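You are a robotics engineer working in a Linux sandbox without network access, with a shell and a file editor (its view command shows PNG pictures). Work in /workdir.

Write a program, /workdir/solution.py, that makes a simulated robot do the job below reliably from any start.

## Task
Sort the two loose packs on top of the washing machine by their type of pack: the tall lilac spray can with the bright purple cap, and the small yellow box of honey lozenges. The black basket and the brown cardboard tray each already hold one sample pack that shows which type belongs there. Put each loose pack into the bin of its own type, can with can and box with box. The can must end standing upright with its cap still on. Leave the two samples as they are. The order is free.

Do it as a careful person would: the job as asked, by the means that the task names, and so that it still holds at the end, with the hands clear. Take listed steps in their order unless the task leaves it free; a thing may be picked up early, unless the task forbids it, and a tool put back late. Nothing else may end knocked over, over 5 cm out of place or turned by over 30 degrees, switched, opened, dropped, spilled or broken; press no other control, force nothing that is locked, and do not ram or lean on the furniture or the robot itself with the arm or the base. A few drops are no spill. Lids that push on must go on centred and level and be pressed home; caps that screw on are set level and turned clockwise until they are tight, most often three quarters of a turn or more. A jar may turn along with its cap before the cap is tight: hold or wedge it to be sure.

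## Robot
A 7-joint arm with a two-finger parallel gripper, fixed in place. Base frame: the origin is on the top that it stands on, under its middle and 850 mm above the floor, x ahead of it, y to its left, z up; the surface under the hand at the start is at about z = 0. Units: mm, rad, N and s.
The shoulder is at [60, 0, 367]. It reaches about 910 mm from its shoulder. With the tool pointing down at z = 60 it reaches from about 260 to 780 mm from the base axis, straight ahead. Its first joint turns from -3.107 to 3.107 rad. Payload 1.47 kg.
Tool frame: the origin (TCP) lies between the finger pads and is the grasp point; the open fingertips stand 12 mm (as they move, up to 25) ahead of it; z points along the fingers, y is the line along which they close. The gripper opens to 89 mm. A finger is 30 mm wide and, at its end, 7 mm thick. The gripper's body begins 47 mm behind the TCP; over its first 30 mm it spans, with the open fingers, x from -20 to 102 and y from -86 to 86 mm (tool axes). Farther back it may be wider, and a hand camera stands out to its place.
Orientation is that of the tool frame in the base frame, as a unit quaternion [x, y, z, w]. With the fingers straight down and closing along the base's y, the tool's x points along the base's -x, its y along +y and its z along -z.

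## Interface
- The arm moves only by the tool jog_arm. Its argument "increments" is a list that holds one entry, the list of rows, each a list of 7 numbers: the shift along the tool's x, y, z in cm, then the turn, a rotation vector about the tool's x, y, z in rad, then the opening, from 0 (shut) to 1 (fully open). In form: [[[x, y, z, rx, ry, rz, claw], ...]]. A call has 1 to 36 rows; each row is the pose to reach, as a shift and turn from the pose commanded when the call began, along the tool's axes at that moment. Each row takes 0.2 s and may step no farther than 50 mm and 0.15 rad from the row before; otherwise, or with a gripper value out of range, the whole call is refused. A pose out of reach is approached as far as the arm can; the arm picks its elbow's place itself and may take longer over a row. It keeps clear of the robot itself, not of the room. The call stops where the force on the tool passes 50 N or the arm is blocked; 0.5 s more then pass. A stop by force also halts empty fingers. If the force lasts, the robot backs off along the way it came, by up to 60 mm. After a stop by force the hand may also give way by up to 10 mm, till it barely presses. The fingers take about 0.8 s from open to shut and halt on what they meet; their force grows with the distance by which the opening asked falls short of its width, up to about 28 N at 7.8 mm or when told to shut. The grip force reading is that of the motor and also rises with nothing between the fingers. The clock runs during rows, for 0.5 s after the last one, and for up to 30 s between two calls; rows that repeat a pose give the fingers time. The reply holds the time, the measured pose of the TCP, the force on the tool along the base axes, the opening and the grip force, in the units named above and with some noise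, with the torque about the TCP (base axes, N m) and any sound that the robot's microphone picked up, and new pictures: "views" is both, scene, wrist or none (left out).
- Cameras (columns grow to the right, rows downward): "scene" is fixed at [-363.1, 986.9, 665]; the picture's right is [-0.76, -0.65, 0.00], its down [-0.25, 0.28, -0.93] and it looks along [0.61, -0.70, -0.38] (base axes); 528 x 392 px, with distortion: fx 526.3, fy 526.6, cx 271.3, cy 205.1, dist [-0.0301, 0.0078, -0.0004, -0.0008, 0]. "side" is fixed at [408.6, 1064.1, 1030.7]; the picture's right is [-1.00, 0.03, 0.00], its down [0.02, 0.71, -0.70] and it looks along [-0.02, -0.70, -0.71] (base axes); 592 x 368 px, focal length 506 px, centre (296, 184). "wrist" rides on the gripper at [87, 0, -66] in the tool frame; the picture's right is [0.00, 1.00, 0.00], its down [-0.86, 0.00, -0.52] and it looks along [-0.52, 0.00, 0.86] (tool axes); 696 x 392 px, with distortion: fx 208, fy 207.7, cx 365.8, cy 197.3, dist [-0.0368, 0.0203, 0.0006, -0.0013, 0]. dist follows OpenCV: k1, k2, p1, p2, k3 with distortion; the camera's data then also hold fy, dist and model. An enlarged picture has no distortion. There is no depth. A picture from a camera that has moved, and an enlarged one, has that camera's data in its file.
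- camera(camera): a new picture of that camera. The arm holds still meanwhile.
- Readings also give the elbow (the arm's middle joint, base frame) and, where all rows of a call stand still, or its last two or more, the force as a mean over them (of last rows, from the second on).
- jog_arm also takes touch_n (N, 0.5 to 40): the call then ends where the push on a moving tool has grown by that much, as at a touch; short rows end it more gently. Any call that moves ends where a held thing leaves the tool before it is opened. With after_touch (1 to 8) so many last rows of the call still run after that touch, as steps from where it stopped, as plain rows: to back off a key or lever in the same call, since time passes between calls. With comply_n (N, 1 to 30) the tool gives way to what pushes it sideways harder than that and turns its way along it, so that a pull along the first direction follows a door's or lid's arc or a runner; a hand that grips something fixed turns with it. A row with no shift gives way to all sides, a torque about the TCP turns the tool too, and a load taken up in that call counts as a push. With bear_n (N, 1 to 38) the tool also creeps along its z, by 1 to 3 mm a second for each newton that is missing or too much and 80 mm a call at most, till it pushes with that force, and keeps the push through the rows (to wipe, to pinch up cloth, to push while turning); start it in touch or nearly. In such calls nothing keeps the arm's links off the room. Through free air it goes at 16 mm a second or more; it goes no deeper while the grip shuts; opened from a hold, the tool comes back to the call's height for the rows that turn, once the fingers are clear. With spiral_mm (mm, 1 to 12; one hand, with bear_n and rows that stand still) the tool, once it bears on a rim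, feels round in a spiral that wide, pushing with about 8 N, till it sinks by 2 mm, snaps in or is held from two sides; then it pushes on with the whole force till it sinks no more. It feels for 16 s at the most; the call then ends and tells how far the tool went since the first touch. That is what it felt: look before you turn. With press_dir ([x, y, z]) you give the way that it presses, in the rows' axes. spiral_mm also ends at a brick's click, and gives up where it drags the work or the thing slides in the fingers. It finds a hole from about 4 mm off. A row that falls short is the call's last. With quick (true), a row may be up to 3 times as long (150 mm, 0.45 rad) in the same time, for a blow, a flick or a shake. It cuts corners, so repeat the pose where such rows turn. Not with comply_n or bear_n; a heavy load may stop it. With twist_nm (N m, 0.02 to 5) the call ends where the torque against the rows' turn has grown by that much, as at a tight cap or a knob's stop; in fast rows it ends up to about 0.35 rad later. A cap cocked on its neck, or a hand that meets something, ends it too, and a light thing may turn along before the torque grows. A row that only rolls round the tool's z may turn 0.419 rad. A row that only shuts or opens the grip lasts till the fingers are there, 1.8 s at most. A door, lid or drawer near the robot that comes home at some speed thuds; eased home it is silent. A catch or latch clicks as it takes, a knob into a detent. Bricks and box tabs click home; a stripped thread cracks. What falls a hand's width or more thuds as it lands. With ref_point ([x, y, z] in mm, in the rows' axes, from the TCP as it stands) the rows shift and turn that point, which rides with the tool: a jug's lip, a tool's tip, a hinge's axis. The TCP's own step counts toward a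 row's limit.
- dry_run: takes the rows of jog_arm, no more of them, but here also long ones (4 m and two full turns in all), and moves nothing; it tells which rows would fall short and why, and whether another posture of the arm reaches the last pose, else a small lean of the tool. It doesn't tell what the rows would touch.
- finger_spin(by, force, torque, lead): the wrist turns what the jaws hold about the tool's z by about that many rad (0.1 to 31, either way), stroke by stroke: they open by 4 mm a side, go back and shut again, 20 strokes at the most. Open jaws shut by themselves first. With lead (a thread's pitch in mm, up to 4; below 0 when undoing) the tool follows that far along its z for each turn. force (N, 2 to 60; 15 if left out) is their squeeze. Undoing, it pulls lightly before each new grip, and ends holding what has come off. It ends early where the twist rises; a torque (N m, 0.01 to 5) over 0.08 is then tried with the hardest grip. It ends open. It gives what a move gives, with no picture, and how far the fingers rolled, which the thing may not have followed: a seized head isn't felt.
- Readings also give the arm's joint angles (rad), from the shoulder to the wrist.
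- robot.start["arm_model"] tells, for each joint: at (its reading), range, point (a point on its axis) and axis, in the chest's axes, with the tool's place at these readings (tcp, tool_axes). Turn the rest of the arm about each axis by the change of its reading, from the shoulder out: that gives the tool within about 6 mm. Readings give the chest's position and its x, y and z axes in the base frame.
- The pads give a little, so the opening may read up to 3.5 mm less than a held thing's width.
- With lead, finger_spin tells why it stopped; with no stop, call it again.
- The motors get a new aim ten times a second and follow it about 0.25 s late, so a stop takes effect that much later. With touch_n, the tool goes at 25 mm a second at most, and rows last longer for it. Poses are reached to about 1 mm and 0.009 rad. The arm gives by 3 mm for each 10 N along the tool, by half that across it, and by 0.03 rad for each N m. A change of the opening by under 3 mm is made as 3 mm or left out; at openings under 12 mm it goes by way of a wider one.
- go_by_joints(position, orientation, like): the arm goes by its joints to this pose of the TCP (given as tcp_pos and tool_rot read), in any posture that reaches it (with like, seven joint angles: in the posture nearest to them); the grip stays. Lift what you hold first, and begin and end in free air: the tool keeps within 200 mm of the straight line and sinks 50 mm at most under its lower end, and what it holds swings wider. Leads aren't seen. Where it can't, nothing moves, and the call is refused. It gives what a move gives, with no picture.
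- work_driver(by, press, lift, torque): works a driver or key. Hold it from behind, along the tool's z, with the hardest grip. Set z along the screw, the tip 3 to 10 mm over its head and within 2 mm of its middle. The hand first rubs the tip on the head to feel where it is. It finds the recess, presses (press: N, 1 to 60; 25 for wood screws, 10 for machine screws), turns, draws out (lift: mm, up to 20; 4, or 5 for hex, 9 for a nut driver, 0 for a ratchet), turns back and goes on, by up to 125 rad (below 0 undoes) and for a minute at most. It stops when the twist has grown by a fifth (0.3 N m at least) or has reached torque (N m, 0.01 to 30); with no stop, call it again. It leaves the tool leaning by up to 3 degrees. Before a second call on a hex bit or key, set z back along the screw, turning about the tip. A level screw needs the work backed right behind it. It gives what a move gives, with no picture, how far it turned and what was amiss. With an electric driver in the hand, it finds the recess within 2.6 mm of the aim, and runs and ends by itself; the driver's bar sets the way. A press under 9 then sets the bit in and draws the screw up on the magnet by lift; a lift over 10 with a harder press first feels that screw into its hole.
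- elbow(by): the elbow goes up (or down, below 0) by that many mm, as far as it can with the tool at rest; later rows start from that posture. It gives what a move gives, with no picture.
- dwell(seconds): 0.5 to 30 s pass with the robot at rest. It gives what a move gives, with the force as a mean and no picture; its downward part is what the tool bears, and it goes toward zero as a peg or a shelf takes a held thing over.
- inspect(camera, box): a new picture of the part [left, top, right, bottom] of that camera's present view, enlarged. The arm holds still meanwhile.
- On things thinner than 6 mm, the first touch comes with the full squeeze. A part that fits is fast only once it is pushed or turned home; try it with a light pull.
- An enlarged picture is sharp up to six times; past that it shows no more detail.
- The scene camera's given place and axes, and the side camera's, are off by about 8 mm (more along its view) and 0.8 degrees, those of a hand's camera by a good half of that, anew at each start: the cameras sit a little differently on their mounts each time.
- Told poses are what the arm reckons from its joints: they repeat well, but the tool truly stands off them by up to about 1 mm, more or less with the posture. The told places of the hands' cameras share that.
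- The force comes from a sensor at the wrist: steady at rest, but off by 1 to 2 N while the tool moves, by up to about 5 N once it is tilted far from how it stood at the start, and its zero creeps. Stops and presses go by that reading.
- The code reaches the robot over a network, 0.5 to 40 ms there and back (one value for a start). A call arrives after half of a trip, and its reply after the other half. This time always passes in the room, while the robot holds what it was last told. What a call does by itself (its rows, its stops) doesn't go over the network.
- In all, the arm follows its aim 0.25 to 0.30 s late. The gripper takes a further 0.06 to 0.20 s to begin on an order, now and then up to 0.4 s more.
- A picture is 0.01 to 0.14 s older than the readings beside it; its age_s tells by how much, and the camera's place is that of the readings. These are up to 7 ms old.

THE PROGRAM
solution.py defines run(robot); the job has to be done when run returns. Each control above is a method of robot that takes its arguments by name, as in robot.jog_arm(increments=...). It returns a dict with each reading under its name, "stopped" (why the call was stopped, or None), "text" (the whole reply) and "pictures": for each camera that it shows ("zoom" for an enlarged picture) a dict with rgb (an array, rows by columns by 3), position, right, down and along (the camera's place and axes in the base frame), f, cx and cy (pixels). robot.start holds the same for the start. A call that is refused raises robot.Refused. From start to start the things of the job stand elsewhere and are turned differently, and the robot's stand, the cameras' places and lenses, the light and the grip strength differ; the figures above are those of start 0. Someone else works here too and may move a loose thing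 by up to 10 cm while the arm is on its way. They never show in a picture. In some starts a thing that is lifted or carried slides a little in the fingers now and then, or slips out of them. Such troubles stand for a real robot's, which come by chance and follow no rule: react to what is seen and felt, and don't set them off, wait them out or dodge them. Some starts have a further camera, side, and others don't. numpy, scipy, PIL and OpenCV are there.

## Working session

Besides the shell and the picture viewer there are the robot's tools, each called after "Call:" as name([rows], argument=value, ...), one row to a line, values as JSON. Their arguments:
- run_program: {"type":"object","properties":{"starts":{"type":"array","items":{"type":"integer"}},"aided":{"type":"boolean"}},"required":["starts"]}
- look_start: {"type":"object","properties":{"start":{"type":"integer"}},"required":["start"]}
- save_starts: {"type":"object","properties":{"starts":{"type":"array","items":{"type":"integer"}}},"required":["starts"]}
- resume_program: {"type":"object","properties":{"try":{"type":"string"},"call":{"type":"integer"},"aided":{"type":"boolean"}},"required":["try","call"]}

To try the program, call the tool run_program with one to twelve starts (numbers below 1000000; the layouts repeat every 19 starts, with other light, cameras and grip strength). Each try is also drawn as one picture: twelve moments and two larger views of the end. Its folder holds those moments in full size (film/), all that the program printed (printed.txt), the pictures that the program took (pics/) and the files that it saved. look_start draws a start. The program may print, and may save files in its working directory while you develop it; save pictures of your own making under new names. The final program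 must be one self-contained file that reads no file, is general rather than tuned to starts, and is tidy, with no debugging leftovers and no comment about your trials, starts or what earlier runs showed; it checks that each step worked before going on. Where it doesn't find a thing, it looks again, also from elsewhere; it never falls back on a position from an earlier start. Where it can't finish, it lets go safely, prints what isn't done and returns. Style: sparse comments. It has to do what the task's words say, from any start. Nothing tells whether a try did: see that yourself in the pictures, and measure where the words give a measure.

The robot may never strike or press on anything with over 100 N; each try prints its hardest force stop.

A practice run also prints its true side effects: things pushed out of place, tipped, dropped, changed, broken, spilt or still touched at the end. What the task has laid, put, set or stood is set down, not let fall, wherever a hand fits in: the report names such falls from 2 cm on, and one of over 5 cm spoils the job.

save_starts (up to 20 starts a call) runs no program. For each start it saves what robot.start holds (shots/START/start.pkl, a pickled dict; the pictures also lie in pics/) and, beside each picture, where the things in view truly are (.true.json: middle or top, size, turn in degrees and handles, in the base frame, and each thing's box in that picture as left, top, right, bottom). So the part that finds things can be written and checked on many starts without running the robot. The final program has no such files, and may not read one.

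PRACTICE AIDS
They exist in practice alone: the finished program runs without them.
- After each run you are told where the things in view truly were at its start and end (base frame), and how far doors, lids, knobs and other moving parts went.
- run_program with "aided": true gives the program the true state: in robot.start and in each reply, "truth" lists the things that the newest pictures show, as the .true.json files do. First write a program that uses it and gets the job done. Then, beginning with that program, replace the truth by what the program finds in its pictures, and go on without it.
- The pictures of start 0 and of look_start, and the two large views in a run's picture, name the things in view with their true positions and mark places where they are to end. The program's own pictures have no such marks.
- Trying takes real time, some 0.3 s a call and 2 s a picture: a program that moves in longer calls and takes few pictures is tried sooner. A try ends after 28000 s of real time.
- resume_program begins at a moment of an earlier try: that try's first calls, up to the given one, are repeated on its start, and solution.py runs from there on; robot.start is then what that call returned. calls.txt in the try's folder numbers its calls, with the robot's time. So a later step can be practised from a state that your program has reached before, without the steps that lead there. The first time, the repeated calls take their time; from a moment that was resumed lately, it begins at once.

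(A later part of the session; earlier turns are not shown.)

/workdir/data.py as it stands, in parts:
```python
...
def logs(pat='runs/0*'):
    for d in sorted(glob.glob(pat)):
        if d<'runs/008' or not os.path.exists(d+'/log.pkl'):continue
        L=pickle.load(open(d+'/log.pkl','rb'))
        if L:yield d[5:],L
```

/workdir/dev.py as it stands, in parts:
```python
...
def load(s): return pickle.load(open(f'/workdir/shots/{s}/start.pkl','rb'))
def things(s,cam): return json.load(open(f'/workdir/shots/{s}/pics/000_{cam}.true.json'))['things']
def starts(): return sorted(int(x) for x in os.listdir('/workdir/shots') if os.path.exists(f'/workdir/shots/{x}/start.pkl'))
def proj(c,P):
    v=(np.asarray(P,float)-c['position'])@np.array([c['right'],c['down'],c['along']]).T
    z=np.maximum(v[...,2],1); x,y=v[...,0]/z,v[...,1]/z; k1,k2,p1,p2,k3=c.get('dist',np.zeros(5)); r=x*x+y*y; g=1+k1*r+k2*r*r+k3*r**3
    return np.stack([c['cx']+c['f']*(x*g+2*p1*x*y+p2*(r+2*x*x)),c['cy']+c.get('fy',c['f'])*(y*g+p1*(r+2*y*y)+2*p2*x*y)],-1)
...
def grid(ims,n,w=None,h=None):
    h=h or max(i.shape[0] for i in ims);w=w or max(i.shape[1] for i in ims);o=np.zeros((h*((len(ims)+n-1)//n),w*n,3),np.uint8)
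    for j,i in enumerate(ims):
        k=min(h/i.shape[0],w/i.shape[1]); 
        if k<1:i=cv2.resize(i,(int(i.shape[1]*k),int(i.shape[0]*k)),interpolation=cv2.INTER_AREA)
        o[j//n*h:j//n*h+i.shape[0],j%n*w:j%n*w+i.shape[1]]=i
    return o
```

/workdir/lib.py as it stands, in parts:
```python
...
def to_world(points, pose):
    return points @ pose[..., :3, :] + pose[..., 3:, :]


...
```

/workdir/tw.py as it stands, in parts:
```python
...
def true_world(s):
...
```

```bash
cd /workdir && cat aided.py mkaided.py dev.py tw.py data.py col.py
```

```text
import pickle
TAPS=__TAPS__
NAMES={'air freshener can':'can','lozenge box':'box','toiletry basket':'basket','bulb tray':'tray','disinfectant can':'sample can','face mask box':'sample box'}
_sw=Arm.swivel
def _swivel(a,posture):
    q0=a.q;_sw(a,posture);d=np.abs(a.q-posture).max()
    if d>.13:print('  swivel left %.2f of %.2f'%(d,np.abs(q0-posture).max()),q0.round(2),posture.round(2),a.q.round(2))
Arm.swivel=_swivel
class Job:
    def __init__(s,robot):
        s.robot=robot;s.arm=Arm(robot);s.rng=np.random.default_rng(0);s.world={};s.log=[];s.held=None
        s.take(robot.start['truth'],robot.start['pictures'],'start')
        k=min(TAPS,key=lambda k:np.hypot(*(np.array(k)-s.world['box'][3,:2])))
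        for n,v in TAPS[k].items():s.world.setdefault(n,np.array(v))
        s.log[0]['world']=dict(s.world)
    def take(s,truth,pics,tag):
        for t in (truth['things'] if isinstance(truth,dict) else truth):
            n=NAMES.get(t['name'])
            if n and 'centre' in t:
                c=t['centre'];s.world[n]=level_pose(c[0],c[1],np.radians(t['yaw']),0 if n in BINS else c[2]+{'can':16.5,'sample can':17}.get(n,0))
        s.log.append(dict(tag=tag,q=s.arm.q,width=s.arm.width,pictures=pics,truth=truth,held=s.held,world=dict(s.world)))
    def look(s,tag):
        pics={};T=[]
        for c in s.robot.start['pictures']:
            r=s.robot.camera(camera=c);pics.update(r['pictures']);T+=r['truth']['things'] if isinstance(r['truth'],dict) else r['truth']
        s.take(T,pics,tag)
    def say(s,t):
        r=s.arm.reading;print(t,'w',r['grip_width'],r['grasp_force'],'fz',r['force'][2],(r['stopped'] or '')[:17],end='|')
    def escape(s):
        sp=Space(obstacles(s.world,10,hollow=False),s.arm.width);q=s.arm.q
        if sp.gaps(q[None]).min()>8:return
        n=400;d=heading(s.rng.uniform(-np.pi,np.pi,n))*s.rng.uniform(30,160,(n,1))+UP*s.rng.choice([0,0,-20,30,80],(n,1))
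        T=shifted(np.array([s.arm.tool]*n),d);e,c=slide(sp,np.array([q]*n),T,steps=10,leaving=True)
        k=shortlist(c+3000*tightness(sp.gaps(e)-10),e,1)[0];s.arm.go(T[k]);print('escape',d[k].round())
    def survey(s):
        sp=Space(obstacles(s.world,20,hollow=False),s.arm.width);n=1500
        mid=np.mean([s.world[k][3] for k in('can','box','basket','tray')],0)*[1,1,0]
        el=s.rng.uniform(.8,1.5,(n,1));d=heading(s.rng.uniform(-np.pi,np.pi,n))*np.cos(el)-UP*np.sin(el)
        cam=make_pose(unit(np.cross(d,s.rng.normal(size=(n,3)))),d,mid-d*s.rng.uniform(380,520,(n,1)))
        T=compose(invert(np.array([[0,1,0],[-.855,0,-.519],[-.519,0,.855],[87,0,-66]])),cam)
        q,v=solve_postures(T,s.arm.q,s.rng);pts=np.array([s.world[k][3] for k in('can','box','basket','tray','sample can')]+[s.world['taps'][3]+170*UP])
        l=to_local(pts,cam);seen=((np.abs(l[...,0])<1.3*l[...,2])&(l[...,1]>-.75*l[...,2])&(l[...,1]<.4*l[...,2])).sum(1)
        c=np.where(v,sp.rate(q[:,None])+joint_distance(q,s.arm.q)-500*seen,np.inf);k=shortlist(c,q,8)
        P,cc=connect(sp,s.arm.q,q[k],NO_GRIP,s.rng);j=shortlist(cc-500*seen[k],q[k],1)[0];s.arm.follow(P[j],sp);s.look('survey')
    def transfer(s,pack,b):
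        a=s.arm;G,c,wd=grip_options(pack,s.world[pack]);H=Handling(s.world,pack,b,wd,s.rng);p=H.plan(a.q,G,c);print(pack,'cost %.0f'%p.cost);was=s.world[pack]
        a.set_opening(H.travel.opening);a.follow(p.travel,H.travel);s.look('standoff '+pack)
        g=tool_pose(p.pick.at)
        for k in(0,1,2):
            if np.linalg.norm(s.world[pack][3]-was[3])>3:raise Interrupted('moved at %d %s'%(k,s.world[pack][3]-was[3]))
            if k<2:a.go(shifted(g,-(45,0)[k]*g[2]),10);s.look('near '+pack)
        a.set_opening(wd-(3.5 if pack=='box' else 9));s.say('closed');s.held=(pack,p.grip)
        a.go(tool_pose(p.pick.after),12);s.say('lifted');s.look('lifted '+pack)
        a.follow(p.carry,H.carry,p.grip);s.look('over '+pack);s.say('over')
        r=tool_pose(p.place.at);o=a.tool;mid=straight_poses(o,r,20)[int(20*(1-22/(o[3,2]-r[3,2])))-1]
        st=a.move(mid,5,touch_n=4);s.say('low');s.look('low '+pack)
        if not st:a.move(r,2,touch_n=3) or a.move(shifted(r,-8*UP),1,touch_n=3)
        s.say('touch %.1f'%(a.tool[3,2]-r[3,2]))
        a.set_opening(H.release.opening);s.held=None;s.say('open');a.go(shifted(tool_pose(p.place.after),0),10);s.look('done '+pack)
def run(robot):
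    j=Job(robot)
    try:
        j.escape();j.survey()
        for pack,b in(('box','basket'),('can','tray')):
            for k in range(3):
                try:j.escape();j.transfer(pack,b);break
                except (Interrupted,NoWay) as e:
                    print('!!',repr(e));j.say('at');j.look('after trouble')
                    if j.held:return
        j.survey()
    finally: pickle.dump(j.log,open('log.pkl','wb'))
from tw import *
T={}
for s in [0,1]+list(range(3,19)):
    w=true_world(s);T[tuple(map(float,w['box'][3,:2]))]={k:v.round(5).tolist() for k,v in w.items()}
open('solution.py','w').write(open('lib.py').read()+open('aided.py').read().replace('__TAPS__',repr(T)))
import pickle,json,glob,os,itertools,numpy as np,cv2
from scipy.spatial.transform import Rotation as Rot
from scipy.optimize import least_squares
from kin import *
np.set_printoptions(suppress=True,precision=3,linewidth=170)
def load(s): return pickle.load(open(f'/workdir/shots/{s}/start.pkl','rb'))
def things(s,cam): return json.load(open(f'/workdir/shots/{s}/pics/000_{cam}.true.json'))['things']
def starts(): return sorted(int(x) for x in os.listdir('/workdir/shots') if os.path.exists(f'/workdir/shots/{x}/start.pkl'))
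def proj(c,P):
    v=(np.asarray(P,float)-c['position'])@np.array([c['right'],c['down'],c['along']]).T
    z=np.maximum(v[...,2],1); x,y=v[...,0]/z,v[...,1]/z; k1,k2,p1,p2,k3=c.get('dist',np.zeros(5)); r=x*x+y*y; g=1+k1*r+k2*r*r+k3*r**3
    return np.stack([c['cx']+c['f']*(x*g+2*p1*x*y+p2*(r+2*x*x)),c['cy']+c.get('fy',c['f'])*(y*g+p1*(r+2*y*y)+2*p2*x*y)],-1)
def corners(t):
    a=np.radians(t['yaw']);R=Rot.from_euler('z',a).as_matrix()
    return np.array(list(itertools.product([-.5,.5],repeat=3)))*t['size']@R.T+t['centre']
def shifted(c,x):
    c=dict(c);R=Rot.from_rotvec(x[3:6]).as_matrix();c['position']=c['position']+x[:3]
    for k in('right','down','along'):c[k]=R@c[k]
    return c
def calib(s,cam,verbose=False):
    c=load(s)['pictures'][cam];T=[t for t in things(s,cam) if 'box' in t and len(t.get('size',[]))==3 and 'cap' not in t['name']]
    def res(x):
        d=shifted(c,x);o=[]
        for t in T:
            u=proj(d,corners(t));o+=list(np.r_[u.min(0),u.max(0)]-t['box'])
        return np.r_[np.array(o)/.5,x[:3]/8,x[3:]/.014]
    r=least_squares(res,np.zeros(6),loss='soft_l1',x_scale=[1,1,1,.001,.001,.001])
    if verbose: print(s,cam,len(T),r.x[:3],np.degrees(r.x[3:]),np.abs(r.fun[:-6]).max()/2 if T else 0,np.mean(r.fun[:-6])/2 if T else 0)
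    return shifted(c,r.x)
def ray(c,uv):
    K=np.array([[c['f'],0,c['cx']],[0,c.get('fy',c['f']),c['cy']],[0,0,1]])
    x=cv2.undistortPoints(np.array(uv,float).reshape(-1,1,2),K,np.array(c.get('dist',np.zeros(5)))).reshape(-1,2)
    return x[:,:1]*c['right']+x[:,1:]*c['down']+c['along']
def onz(c,uv,z):
    d=ray(c,uv);return c['position']+d*((z-c['position'][2])/d[:,2])[:,None]
def line(im,c,a,b,col,k=1):
    P=np.linspace(a,b,20);P=P[(P-c['position'])@c['along']>30]
    if len(P)>1: cv2.polylines(im,[np.round(np.clip(((proj(c,P)+.5)*k-.5),-1e4,1e4)*16).astype(np.int32)],False,col,1,cv2.LINE_AA,4)
def wire(im,c,C,col,k=1):
    for i in range(8):
        for b in(1,2,4):
            if not i&b: line(im,c,C[i],C[i|b],col,k)
def grid(ims,n,w=None,h=None):
    h=h or max(i.shape[0] for i in ims);w=w or max(i.shape[1] for i in ims);o=np.zeros((h*((len(ims)+n-1)//n),w*n,3),np.uint8)
    for j,i in enumerate(ims):
        k=min(h/i.shape[0],w/i.shape[1]); 
        if k<1:i=cv2.resize(i,(int(i.shape[1]*k),int(i.shape[0]*k)),interpolation=cv2.INTER_AREA)
        o[j//n*h:j//n*h+i.shape[0],j%n*w:j%n*w+i.shape[1]]=i
    return o
from lib import *
import dev,os
from summ2 import truth
def true_world(s):
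    T={}
    for k in range(s%19,200,19):
        if os.path.exists(f'/workdir/shots/{k}/start.pkl'): T.update(truth(k))
    T.update(truth(s))
    P=lambda t,z=None:level_pose(*t.get('centre',t.get('top'))[:2],np.radians(t['yaw']),t.get('centre',[0,0,0])[2] if z is None else z)
    w={'can':P(T['air freshener can'],122.5),'box':P(T['lozenge box']),'basket':P(T['toiletry basket'],0),'tray':P(T['bulb tray'],0)}
    w['sample can']=P(T['disinfectant can'],103.5) if 'disinfectant can' in T else compose(level_pose(-100,0,0,103.5),w['tray'])
    w['sample box']=compose(level_pose(50,25,0,48),w['basket'])
    n=w['basket'][1]
    if 'washer cold valve' in T: v=np.array(T['washer cold valve']['centre'])*[1,1,0]-70*w['basket'][0]
    else:
        u=w['basket'][0];v=n*454+u*(w['basket'][3]@u-160);print('guess taps',s)
    w['taps']=shifted(level_pose(0,0,np.radians(T['toiletry basket']['yaw'])),v)
    return w
import pickle,glob
from tw import *
def logs(pat='runs/0*'):
    for d in sorted(glob.glob(pat)):
        if d<'runs/008' or not os.path.exists(d+'/log.pkl'):continue
        L=pickle.load(open(d+'/log.pkl','rb'))
        if L:yield d[5:],L
from data import *
import cv2,collections
S=collections.defaultdict(list);WB=[]
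def add(k,c,hsv,P,T=None):
    v=P-c['position'];ok=v@c['along']>150
    u=np.round(dev.proj(c,P)).astype(int);ok&=(u[:,0]>2)&(u[:,0]<hsv.shape[1]-2)&(u[:,1]>2)&(u[:,1]<215)
    if ok.sum()>=max(1,len(P)//2):
        x=hsv[u[ok,1],u[ok,0]];S[k].append(np.median(x,0))
rng=np.random.default_rng(0)
for d,L in logs():
  for e in L:
    if e['held']:continue
    w=e['world'];c=e['pictures']['wrist'];seen={t['name'] for t in e['truth']};rgb=c['rgb'].astype(np.float32)/255
    hsv=cv2.cvtColor(cv2.GaussianBlur(rgb,(0,0),1),cv2.COLOR_RGB2HSV)
    for n,zs in(('can',{'cap':220,'body':170,'base':25}),('sample can',{'scap':183,'sbody':135})):
        for k,z in zs.items():add(k,c,hsv,w[n][3]*[1,1,0]+z*UP+rng.normal(size=(15,3))*4+22*unit((c['position']-w[n][3])*[1,1,0]))
    b=w['box'];l=to_local(c['position'][None],b)[0]
    add('boxtop',c,hsv,to_world(rng.uniform(-1,1,(15,3))*[30,3,0]+[0,0,35],b))
    if abs(l[1])>80 and b[3,2]<37:add('boxside',c,hsv,to_world(rng.uniform(-1,1,(15,3))*[30,0,10]+[0,12*np.sign(l[1]),10],b))
    if abs(l[0])>130 and b[3,2]<37:add('boxend',c,hsv,to_world(rng.uniform(-1,1,(15,3))*[0,3,20]+[42*np.sign(l[0]),0,0],b))
    add('sbox',c,hsv,to_world(rng.uniform(-1,1,(15,3))*[30,5,0]+[0,0,45],w['sample box']))
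    add('tray',c,hsv,to_world(rng.uniform(-1,1,(25,3))*[130,60,0]+[0,0,20],w['tray']))
    add('basket',c,hsv,to_world(rng.uniform(-1,1,(25,3))*[100,50,0]+[0,0,100],w['basket']))
    add('red',c,hsv,to_world(np.array([[-70,0,170.]]),w['taps']));add('blue',c,hsv,to_world(np.array([[70,0,170.]]),w['taps']))
    add('wall',c,hsv,to_world(rng.uniform(-1,1,(25,3))*[400,0,150]+[0,55,200],w['taps']))
    add('top',c,hsv,to_world(rng.uniform(-1,1,(45,3))*[280,200,0]+[0,-300,0],w['taps']))
    add('floor',c,hsv,to_world(rng.uniform(-1,1,(45,3))*[500,300,0]+[0,-1300,-850],w['taps']))
im=np.full((700,1500,3),255,np.uint8);cols={}
for i,(k,v) in enumerate(S.items()):
    v=np.array(v);print(k,len(v),*[np.percentile(v[:,j],[10,25,50,75,90]).round(2 if j else 0) for j in range(3)])
```

View /workdir/start0/pics/000_scene.png

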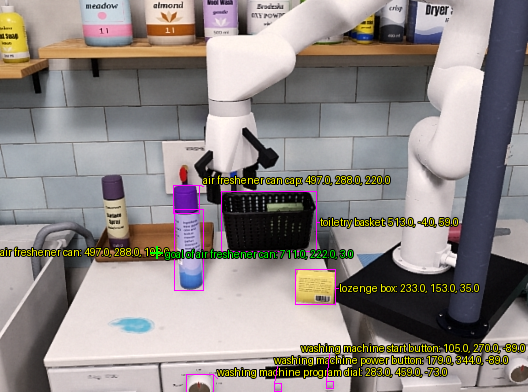

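```bash
cd /workdir && export OMP_NUM_THREADS=1 OPENBLAS_NUM_THREADS=1 && cat lv.py && python - <<'E'
import re
s=open('data.py').read()
s=s.replace("        if L:yield d[5:],L","        if not L:continue\n        w=true_world(int(d.split('start')[1]))\n        for e in L:\n            for k in w:e['world'].setdefault(k,w[k])\n        yield d[5:],L")
open('data.py','w').write(s)
E
python col.py; python - <<'E'
from data import *
for d,L in logs(): print(d,[ (i,e['tag']) for i,e in enumerate(L)] if d.endswith('t11') else len(L), list(L[0]['pictures']))
print({k:(v if k!='rgb' else v.shape) for k,v in L[1]['pictures']['wrist'].items()})
print({k:(v if k!='rgb' else v.shape) for k,v in L[1]['pictures']['scene'].items()})
print(L[1]['truth'][:3])
E
```

```text
import pickle,sys,dev,cv2,numpy as np,glob
L=pickle.load(open(glob.glob(f'runs/{sys.argv[1]}*')[0]+'/log.pkl','rb'));cam=sys.argv[2];ims=[]
for i,e in enumerate(L):
    if len(sys.argv)>3 and str(i) not in sys.argv[3:]:continue
    im=e['pictures'][cam]['rgb'][...,::-1].copy();cv2.putText(im,f"{i} {e['tag']}",(5,25),0,.9,(0,0,255),2);ims.append(im)
cv2.imwrite('m1.png',dev.grid(ims,4,420,237) if len(ims)>6 else dev.grid(ims,2))
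body 37 [239. 240. 241. 249. 262.] [0.19 0.21 0.25 0.28 0.31] [0.48 0.54 0.65 0.75 0.85]
base 28 [218. 219. 221. 229. 237.] [0.19 0.32 0.52 0.67 0.72] [0.31 0.43 0.54 0.66 0.83]
tray 48 [ 27.  28.  30. 267. 272.] [0.5  0.54 0.6  0.73 0.83] [0.3  0.35 0.58 0.68 0.78]
basket 36 [ 84.  95. 115. 215. 274.] [0.11 0.13 0.16 0.19 0.49] [0.03 0.09 0.23 0.4  0.72]
blue 42 [224. 224. 225. 225. 226.] [0.65 0.83 0.86 0.87 0.9 ] [0.58 0.64 0.69 0.73 0.74]
top 35 [ 64. 125. 234. 262. 317.] [0.03 0.04 0.13 0.2  0.28] [0.31 0.55 0.66 0.78 0.85]
floor 24 [ 28.  32. 180. 241. 268.] [0.02 0.05 0.17 0.26 0.32] [0.42 0.63 0.76 0.81 0.9 ]
boxtop 63 [ 48.  50.  52.  55. 272.] [0.3  0.41 0.48 0.58 0.65] [0.26 0.72 0.84 0.95 1.  ]
boxside 8 [45. 47. 48. 51. 54.] [0.26 0.28 0.44 0.55 0.62] [0.42 0.51 0.64 0.73 0.83]
sbox 32 [ 75.  87.  91.  98. 100.] [0.12 0.13 0.14 0.15 0.22] [0.74 0.78 0.84 0.89 0.94]
red 52 [271. 358. 358. 359. 359.] [0.81 0.85 0.89 0.91 0.94] [0.52 0.64 0.69 0.73 0.75]
wall 34 [200. 203. 208. 225. 242.] [0.07 0.08 0.09 0.11 0.13] [0.62 0.71 0.78 0.82 0.85]
scap 49 [232. 269. 273. 278. 283.] [0.12 0.31 0.34 0.4  0.74] [0.19 0.37 0.42 0.59 0.76]
sbody 49 [ 41.  48.  53. 240. 268.] [0.09 0.13 0.17 0.36 0.82] [0.4  0.49 0.68 0.8  0.86]
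cap 16 [267. 268. 269. 272. 274.] [0.56 0.7  0.83 0.85 0.87] [0.37 0.39 0.54 0.68 0.72]
boxend 4 [18. 20. 23. 28. 33.] [0.28 0.36 0.41 0.44 0.47] [0.25 0.35 0.42 0.47 0.55]
008_start1 18 ['scene', 'wrist', 'side']
009_start10 18 ['scene', 'wrist', 'side']
009_start8 17 ['scene', 'wrist', 'side']
010_start0 7 ['scene', 'wrist', 'side']
010_start11 [(0, 'start'), (1, 'survey'), (2, 'standoff box'), (3, 'near box'), (4, 'near box'), (5, 'lifted box'), (6, 'over box'), (7, 'low box'), (8, 'done box'), (9, 'standoff can'), (10, 'near can'), (11, 'near can'), (12, 'lifted can'), (13, 'over can'), (14, 'low can'), (15, 'done can'), (16, 'survey')] ['scene', 'wrist', 'side']
010_start13 17 ['scene', 'wrist', 'side']
010_start16 17 ['scene', 'wrist', 'side']
010_start18 17 ['scene', 'wrist', 'side']
010_start22 17 ['scene', 'wrist', 'side']
010_start26 17 ['scene', 'wrist', 'side']
010_start28 17 ['scene', 'wrist', 'side']
{'position': array([  44. , -267.4,  355.6]), 'right': array([0.77 , 0.401, 0.496]), 'down': array([ 0.378, -0.913,  0.151]), 'along': array([ 0.513,  0.071, -0.855]), 'f': 208.0, 'cx': 365.8, 'cy': 197.3, 'fy': 207.7, 'dist': array([-0.037,  0.02 ,  0.001, -0.001,  0.   ]), 'model': 'radial', 'age_s': 0.014, 'rgb': (392, 696, 3)}
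{'position': array([-170.1, -911.3,  376. ]), 'right': array([ 0.871, -0.491,  0.   ]), 'down': array([-0.134, -0.238, -0.962]), 'along': array([ 0.472,  0.838, -0.273]), 'f': 526.3, 'cx': 271.3, 'cy': 205.1, 'fy': 526.6, 'dist': array([-0.03 ,  0.008, -0.   , -0.001,  0.   ]), 'model': 'radial', 'age_s': 0.083, 'rgb': (392, 528, 3)}
[{'name': 'lozenge box', 'centre': [121.0, -421.0, 35.0], 'size': [85.0, 24.0, 70.0], 'yaw': -87.0, 'tilt': 0, 'foot_top_z': [0.0, 70.0]}, {'name': 'air freshener can', 'centre': [203.0, -154.0, 106.0], 'size': [54.0, 54.0, 212.0], 'yaw': 91.0, 'tilt': 0, 'foot_top_z': [0.0, 212.0]}, {'name': 'bulb tray', 'top': [344.0, -40.0, 3.0], 'size': [260.0, 130.0], 'yaw': -90.0}]
```

```bash
cd /workdir && export OMP_NUM_THREADS=1 OPENBLAS_NUM_THREADS=1 && python lv.py 010_start11 wrist 1 2 4 6 9 13
```

```text
(no output)
```

View /workdir/m1.png

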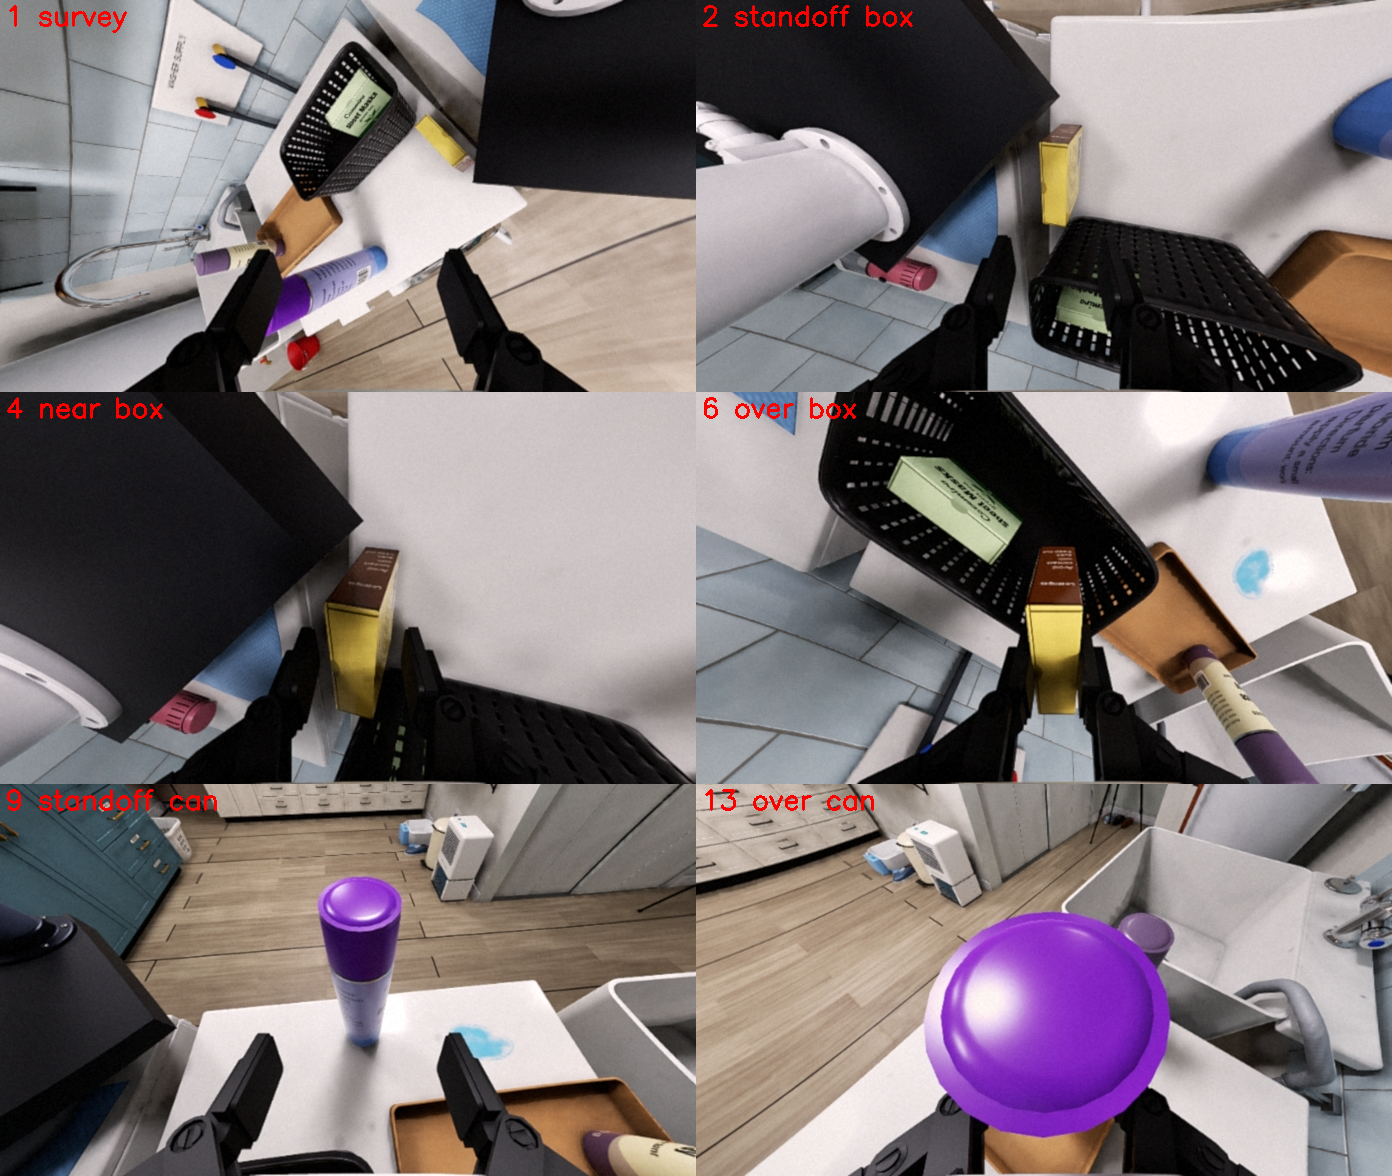

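```bash
cd /workdir && export OMP_NUM_THREADS=1 OPENBLAS_NUM_THREADS=1 && python - <<'E'
from data import *
import cv2
for t in dev.things(0,'scene')+dev.things(0,'side'):
    if 'valve' in t['name'] or 'tray' in t['name'] or 'basket' in t['name']:print(t)
# crops of knobs, box and sample can, enlarged
C={'k':[],'b':[],'s':[],'t':[]}
for d,L in logs():
    for e in L:
        c=e['pictures']['wrist'];w=e['world']
        for key,p,r in(('k',to_world(np.array([[-70,0,170.]]),w['taps'])[0],50),('b',w['box'][3],65),('s',w['sample can'][3],120),('t',w['tray'][3],190)):
            z=(p-c['position'])@c['along'];u=dev.proj(c,p);R=r*208/max(z,1)
            if z>100 and R<u[0]<696-R and R<u[1]<300-R*.5 and not(key=='b' and (e['held'] or 'near' in e['tag'])):
                x,y,R=int(u[0]),int(u[1]),int(R);C[key].append((z,cv2.resize(c['rgb'][y-R:y+R,x-R:x+R,::-1],(190,190),interpolation=cv2.INTER_CUBIC)))
ims=[]
for k,v in C.items():
    v.sort(key=lambda a:a[0]);v=v[::2][:7];ims+=[a[1] for a in v]+[np.zeros((190,190,3),np.uint8)]*(7-len(v))
cv2.imwrite('m1.png',dev.grid(ims,7))
# colour cast
for cam in('scene','side','wrist'):
    o=[]
    for s in dev.starts():
        P=dev.load(s)['pictures']
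        if cam not in P:continue
        rgb=P[cam]['rgb'].astype(np.float32)/255;h=cv2.cvtColor(cv2.blur(rgb,(5,5)),cv2.COLOR_RGB2HSV);m=(h[...,1]<.07)&(h[...,2]>.6)&(h[...,2]<.97)
        g=np.median(rgb[m]/rgb[m].mean(1,keepdims=True),0);o.append([*g,m.mean(),np.percentile(h[...,2],80),np.percentile(h[...,2],3)])
    print(cam,len(o));print(np.percentile(o,[0,10,50,90,100],axis=0))
E
```

```text
{'name': 'bulb tray', 'top': [711.0, 222.0, 3.0], 'size': [260.0, 130.0], 'yaw': -135.0}
{'name': 'toiletry basket', 'centre': [513.0, -4.0, 59.0], 'size': [245.0, 145.0, 118.0], 'yaw': -135.0, 'tilt': 0, 'foot_top_z': [0.0, 118.0], 'box': [221, 191, 316, 251]}
{'name': 'bulb tray', 'top': [711.0, 222.0, 3.0], 'size': [260.0, 130.0], 'yaw': -135.0}
{'name': 'toiletry basket', 'centre': [513.0, -4.0, 59.0], 'size': [245.0, 145.0, 118.0], 'yaw': -135.0, 'tilt': 0, 'foot_top_z': [0.0, 118.0], 'box': [197, 112, 292, 199]}
scene 35
[[0.967 0.979 0.981 0.021 0.701 0.023]
 [0.981 0.987 0.987 0.212 0.736 0.033]
 [0.998 0.994 1.006 0.278 0.81  0.066]
 [1.024 1.003 1.024 0.37  0.878 0.107]
 [1.037 1.009 1.033 0.434 0.998 0.12 ]]
side 35
[[  nan   nan   nan 0.001 0.724 0.041]
 [  nan   nan   nan 0.057 0.779 0.063]
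 [  nan   nan   nan 0.239 0.839 0.095]
 [  nan   nan   nan 0.401 0.918 0.112]
 [  nan   nan   nan 0.432 0.997 0.152]]
wrist 35
[[0.977 0.985 0.979 0.122 0.568 0.009]
 [0.987 0.988 0.988 0.175 0.726 0.016]
 [1.    0.993 1.006 0.261 0.837 0.029]
 [1.024 1.003 1.017 0.34  0.918 0.06 ]
 [1.037 1.005 1.021 0.434 0.993 0.069]]<stdin>:25: RuntimeWarning: invalid value encountered in divide
```

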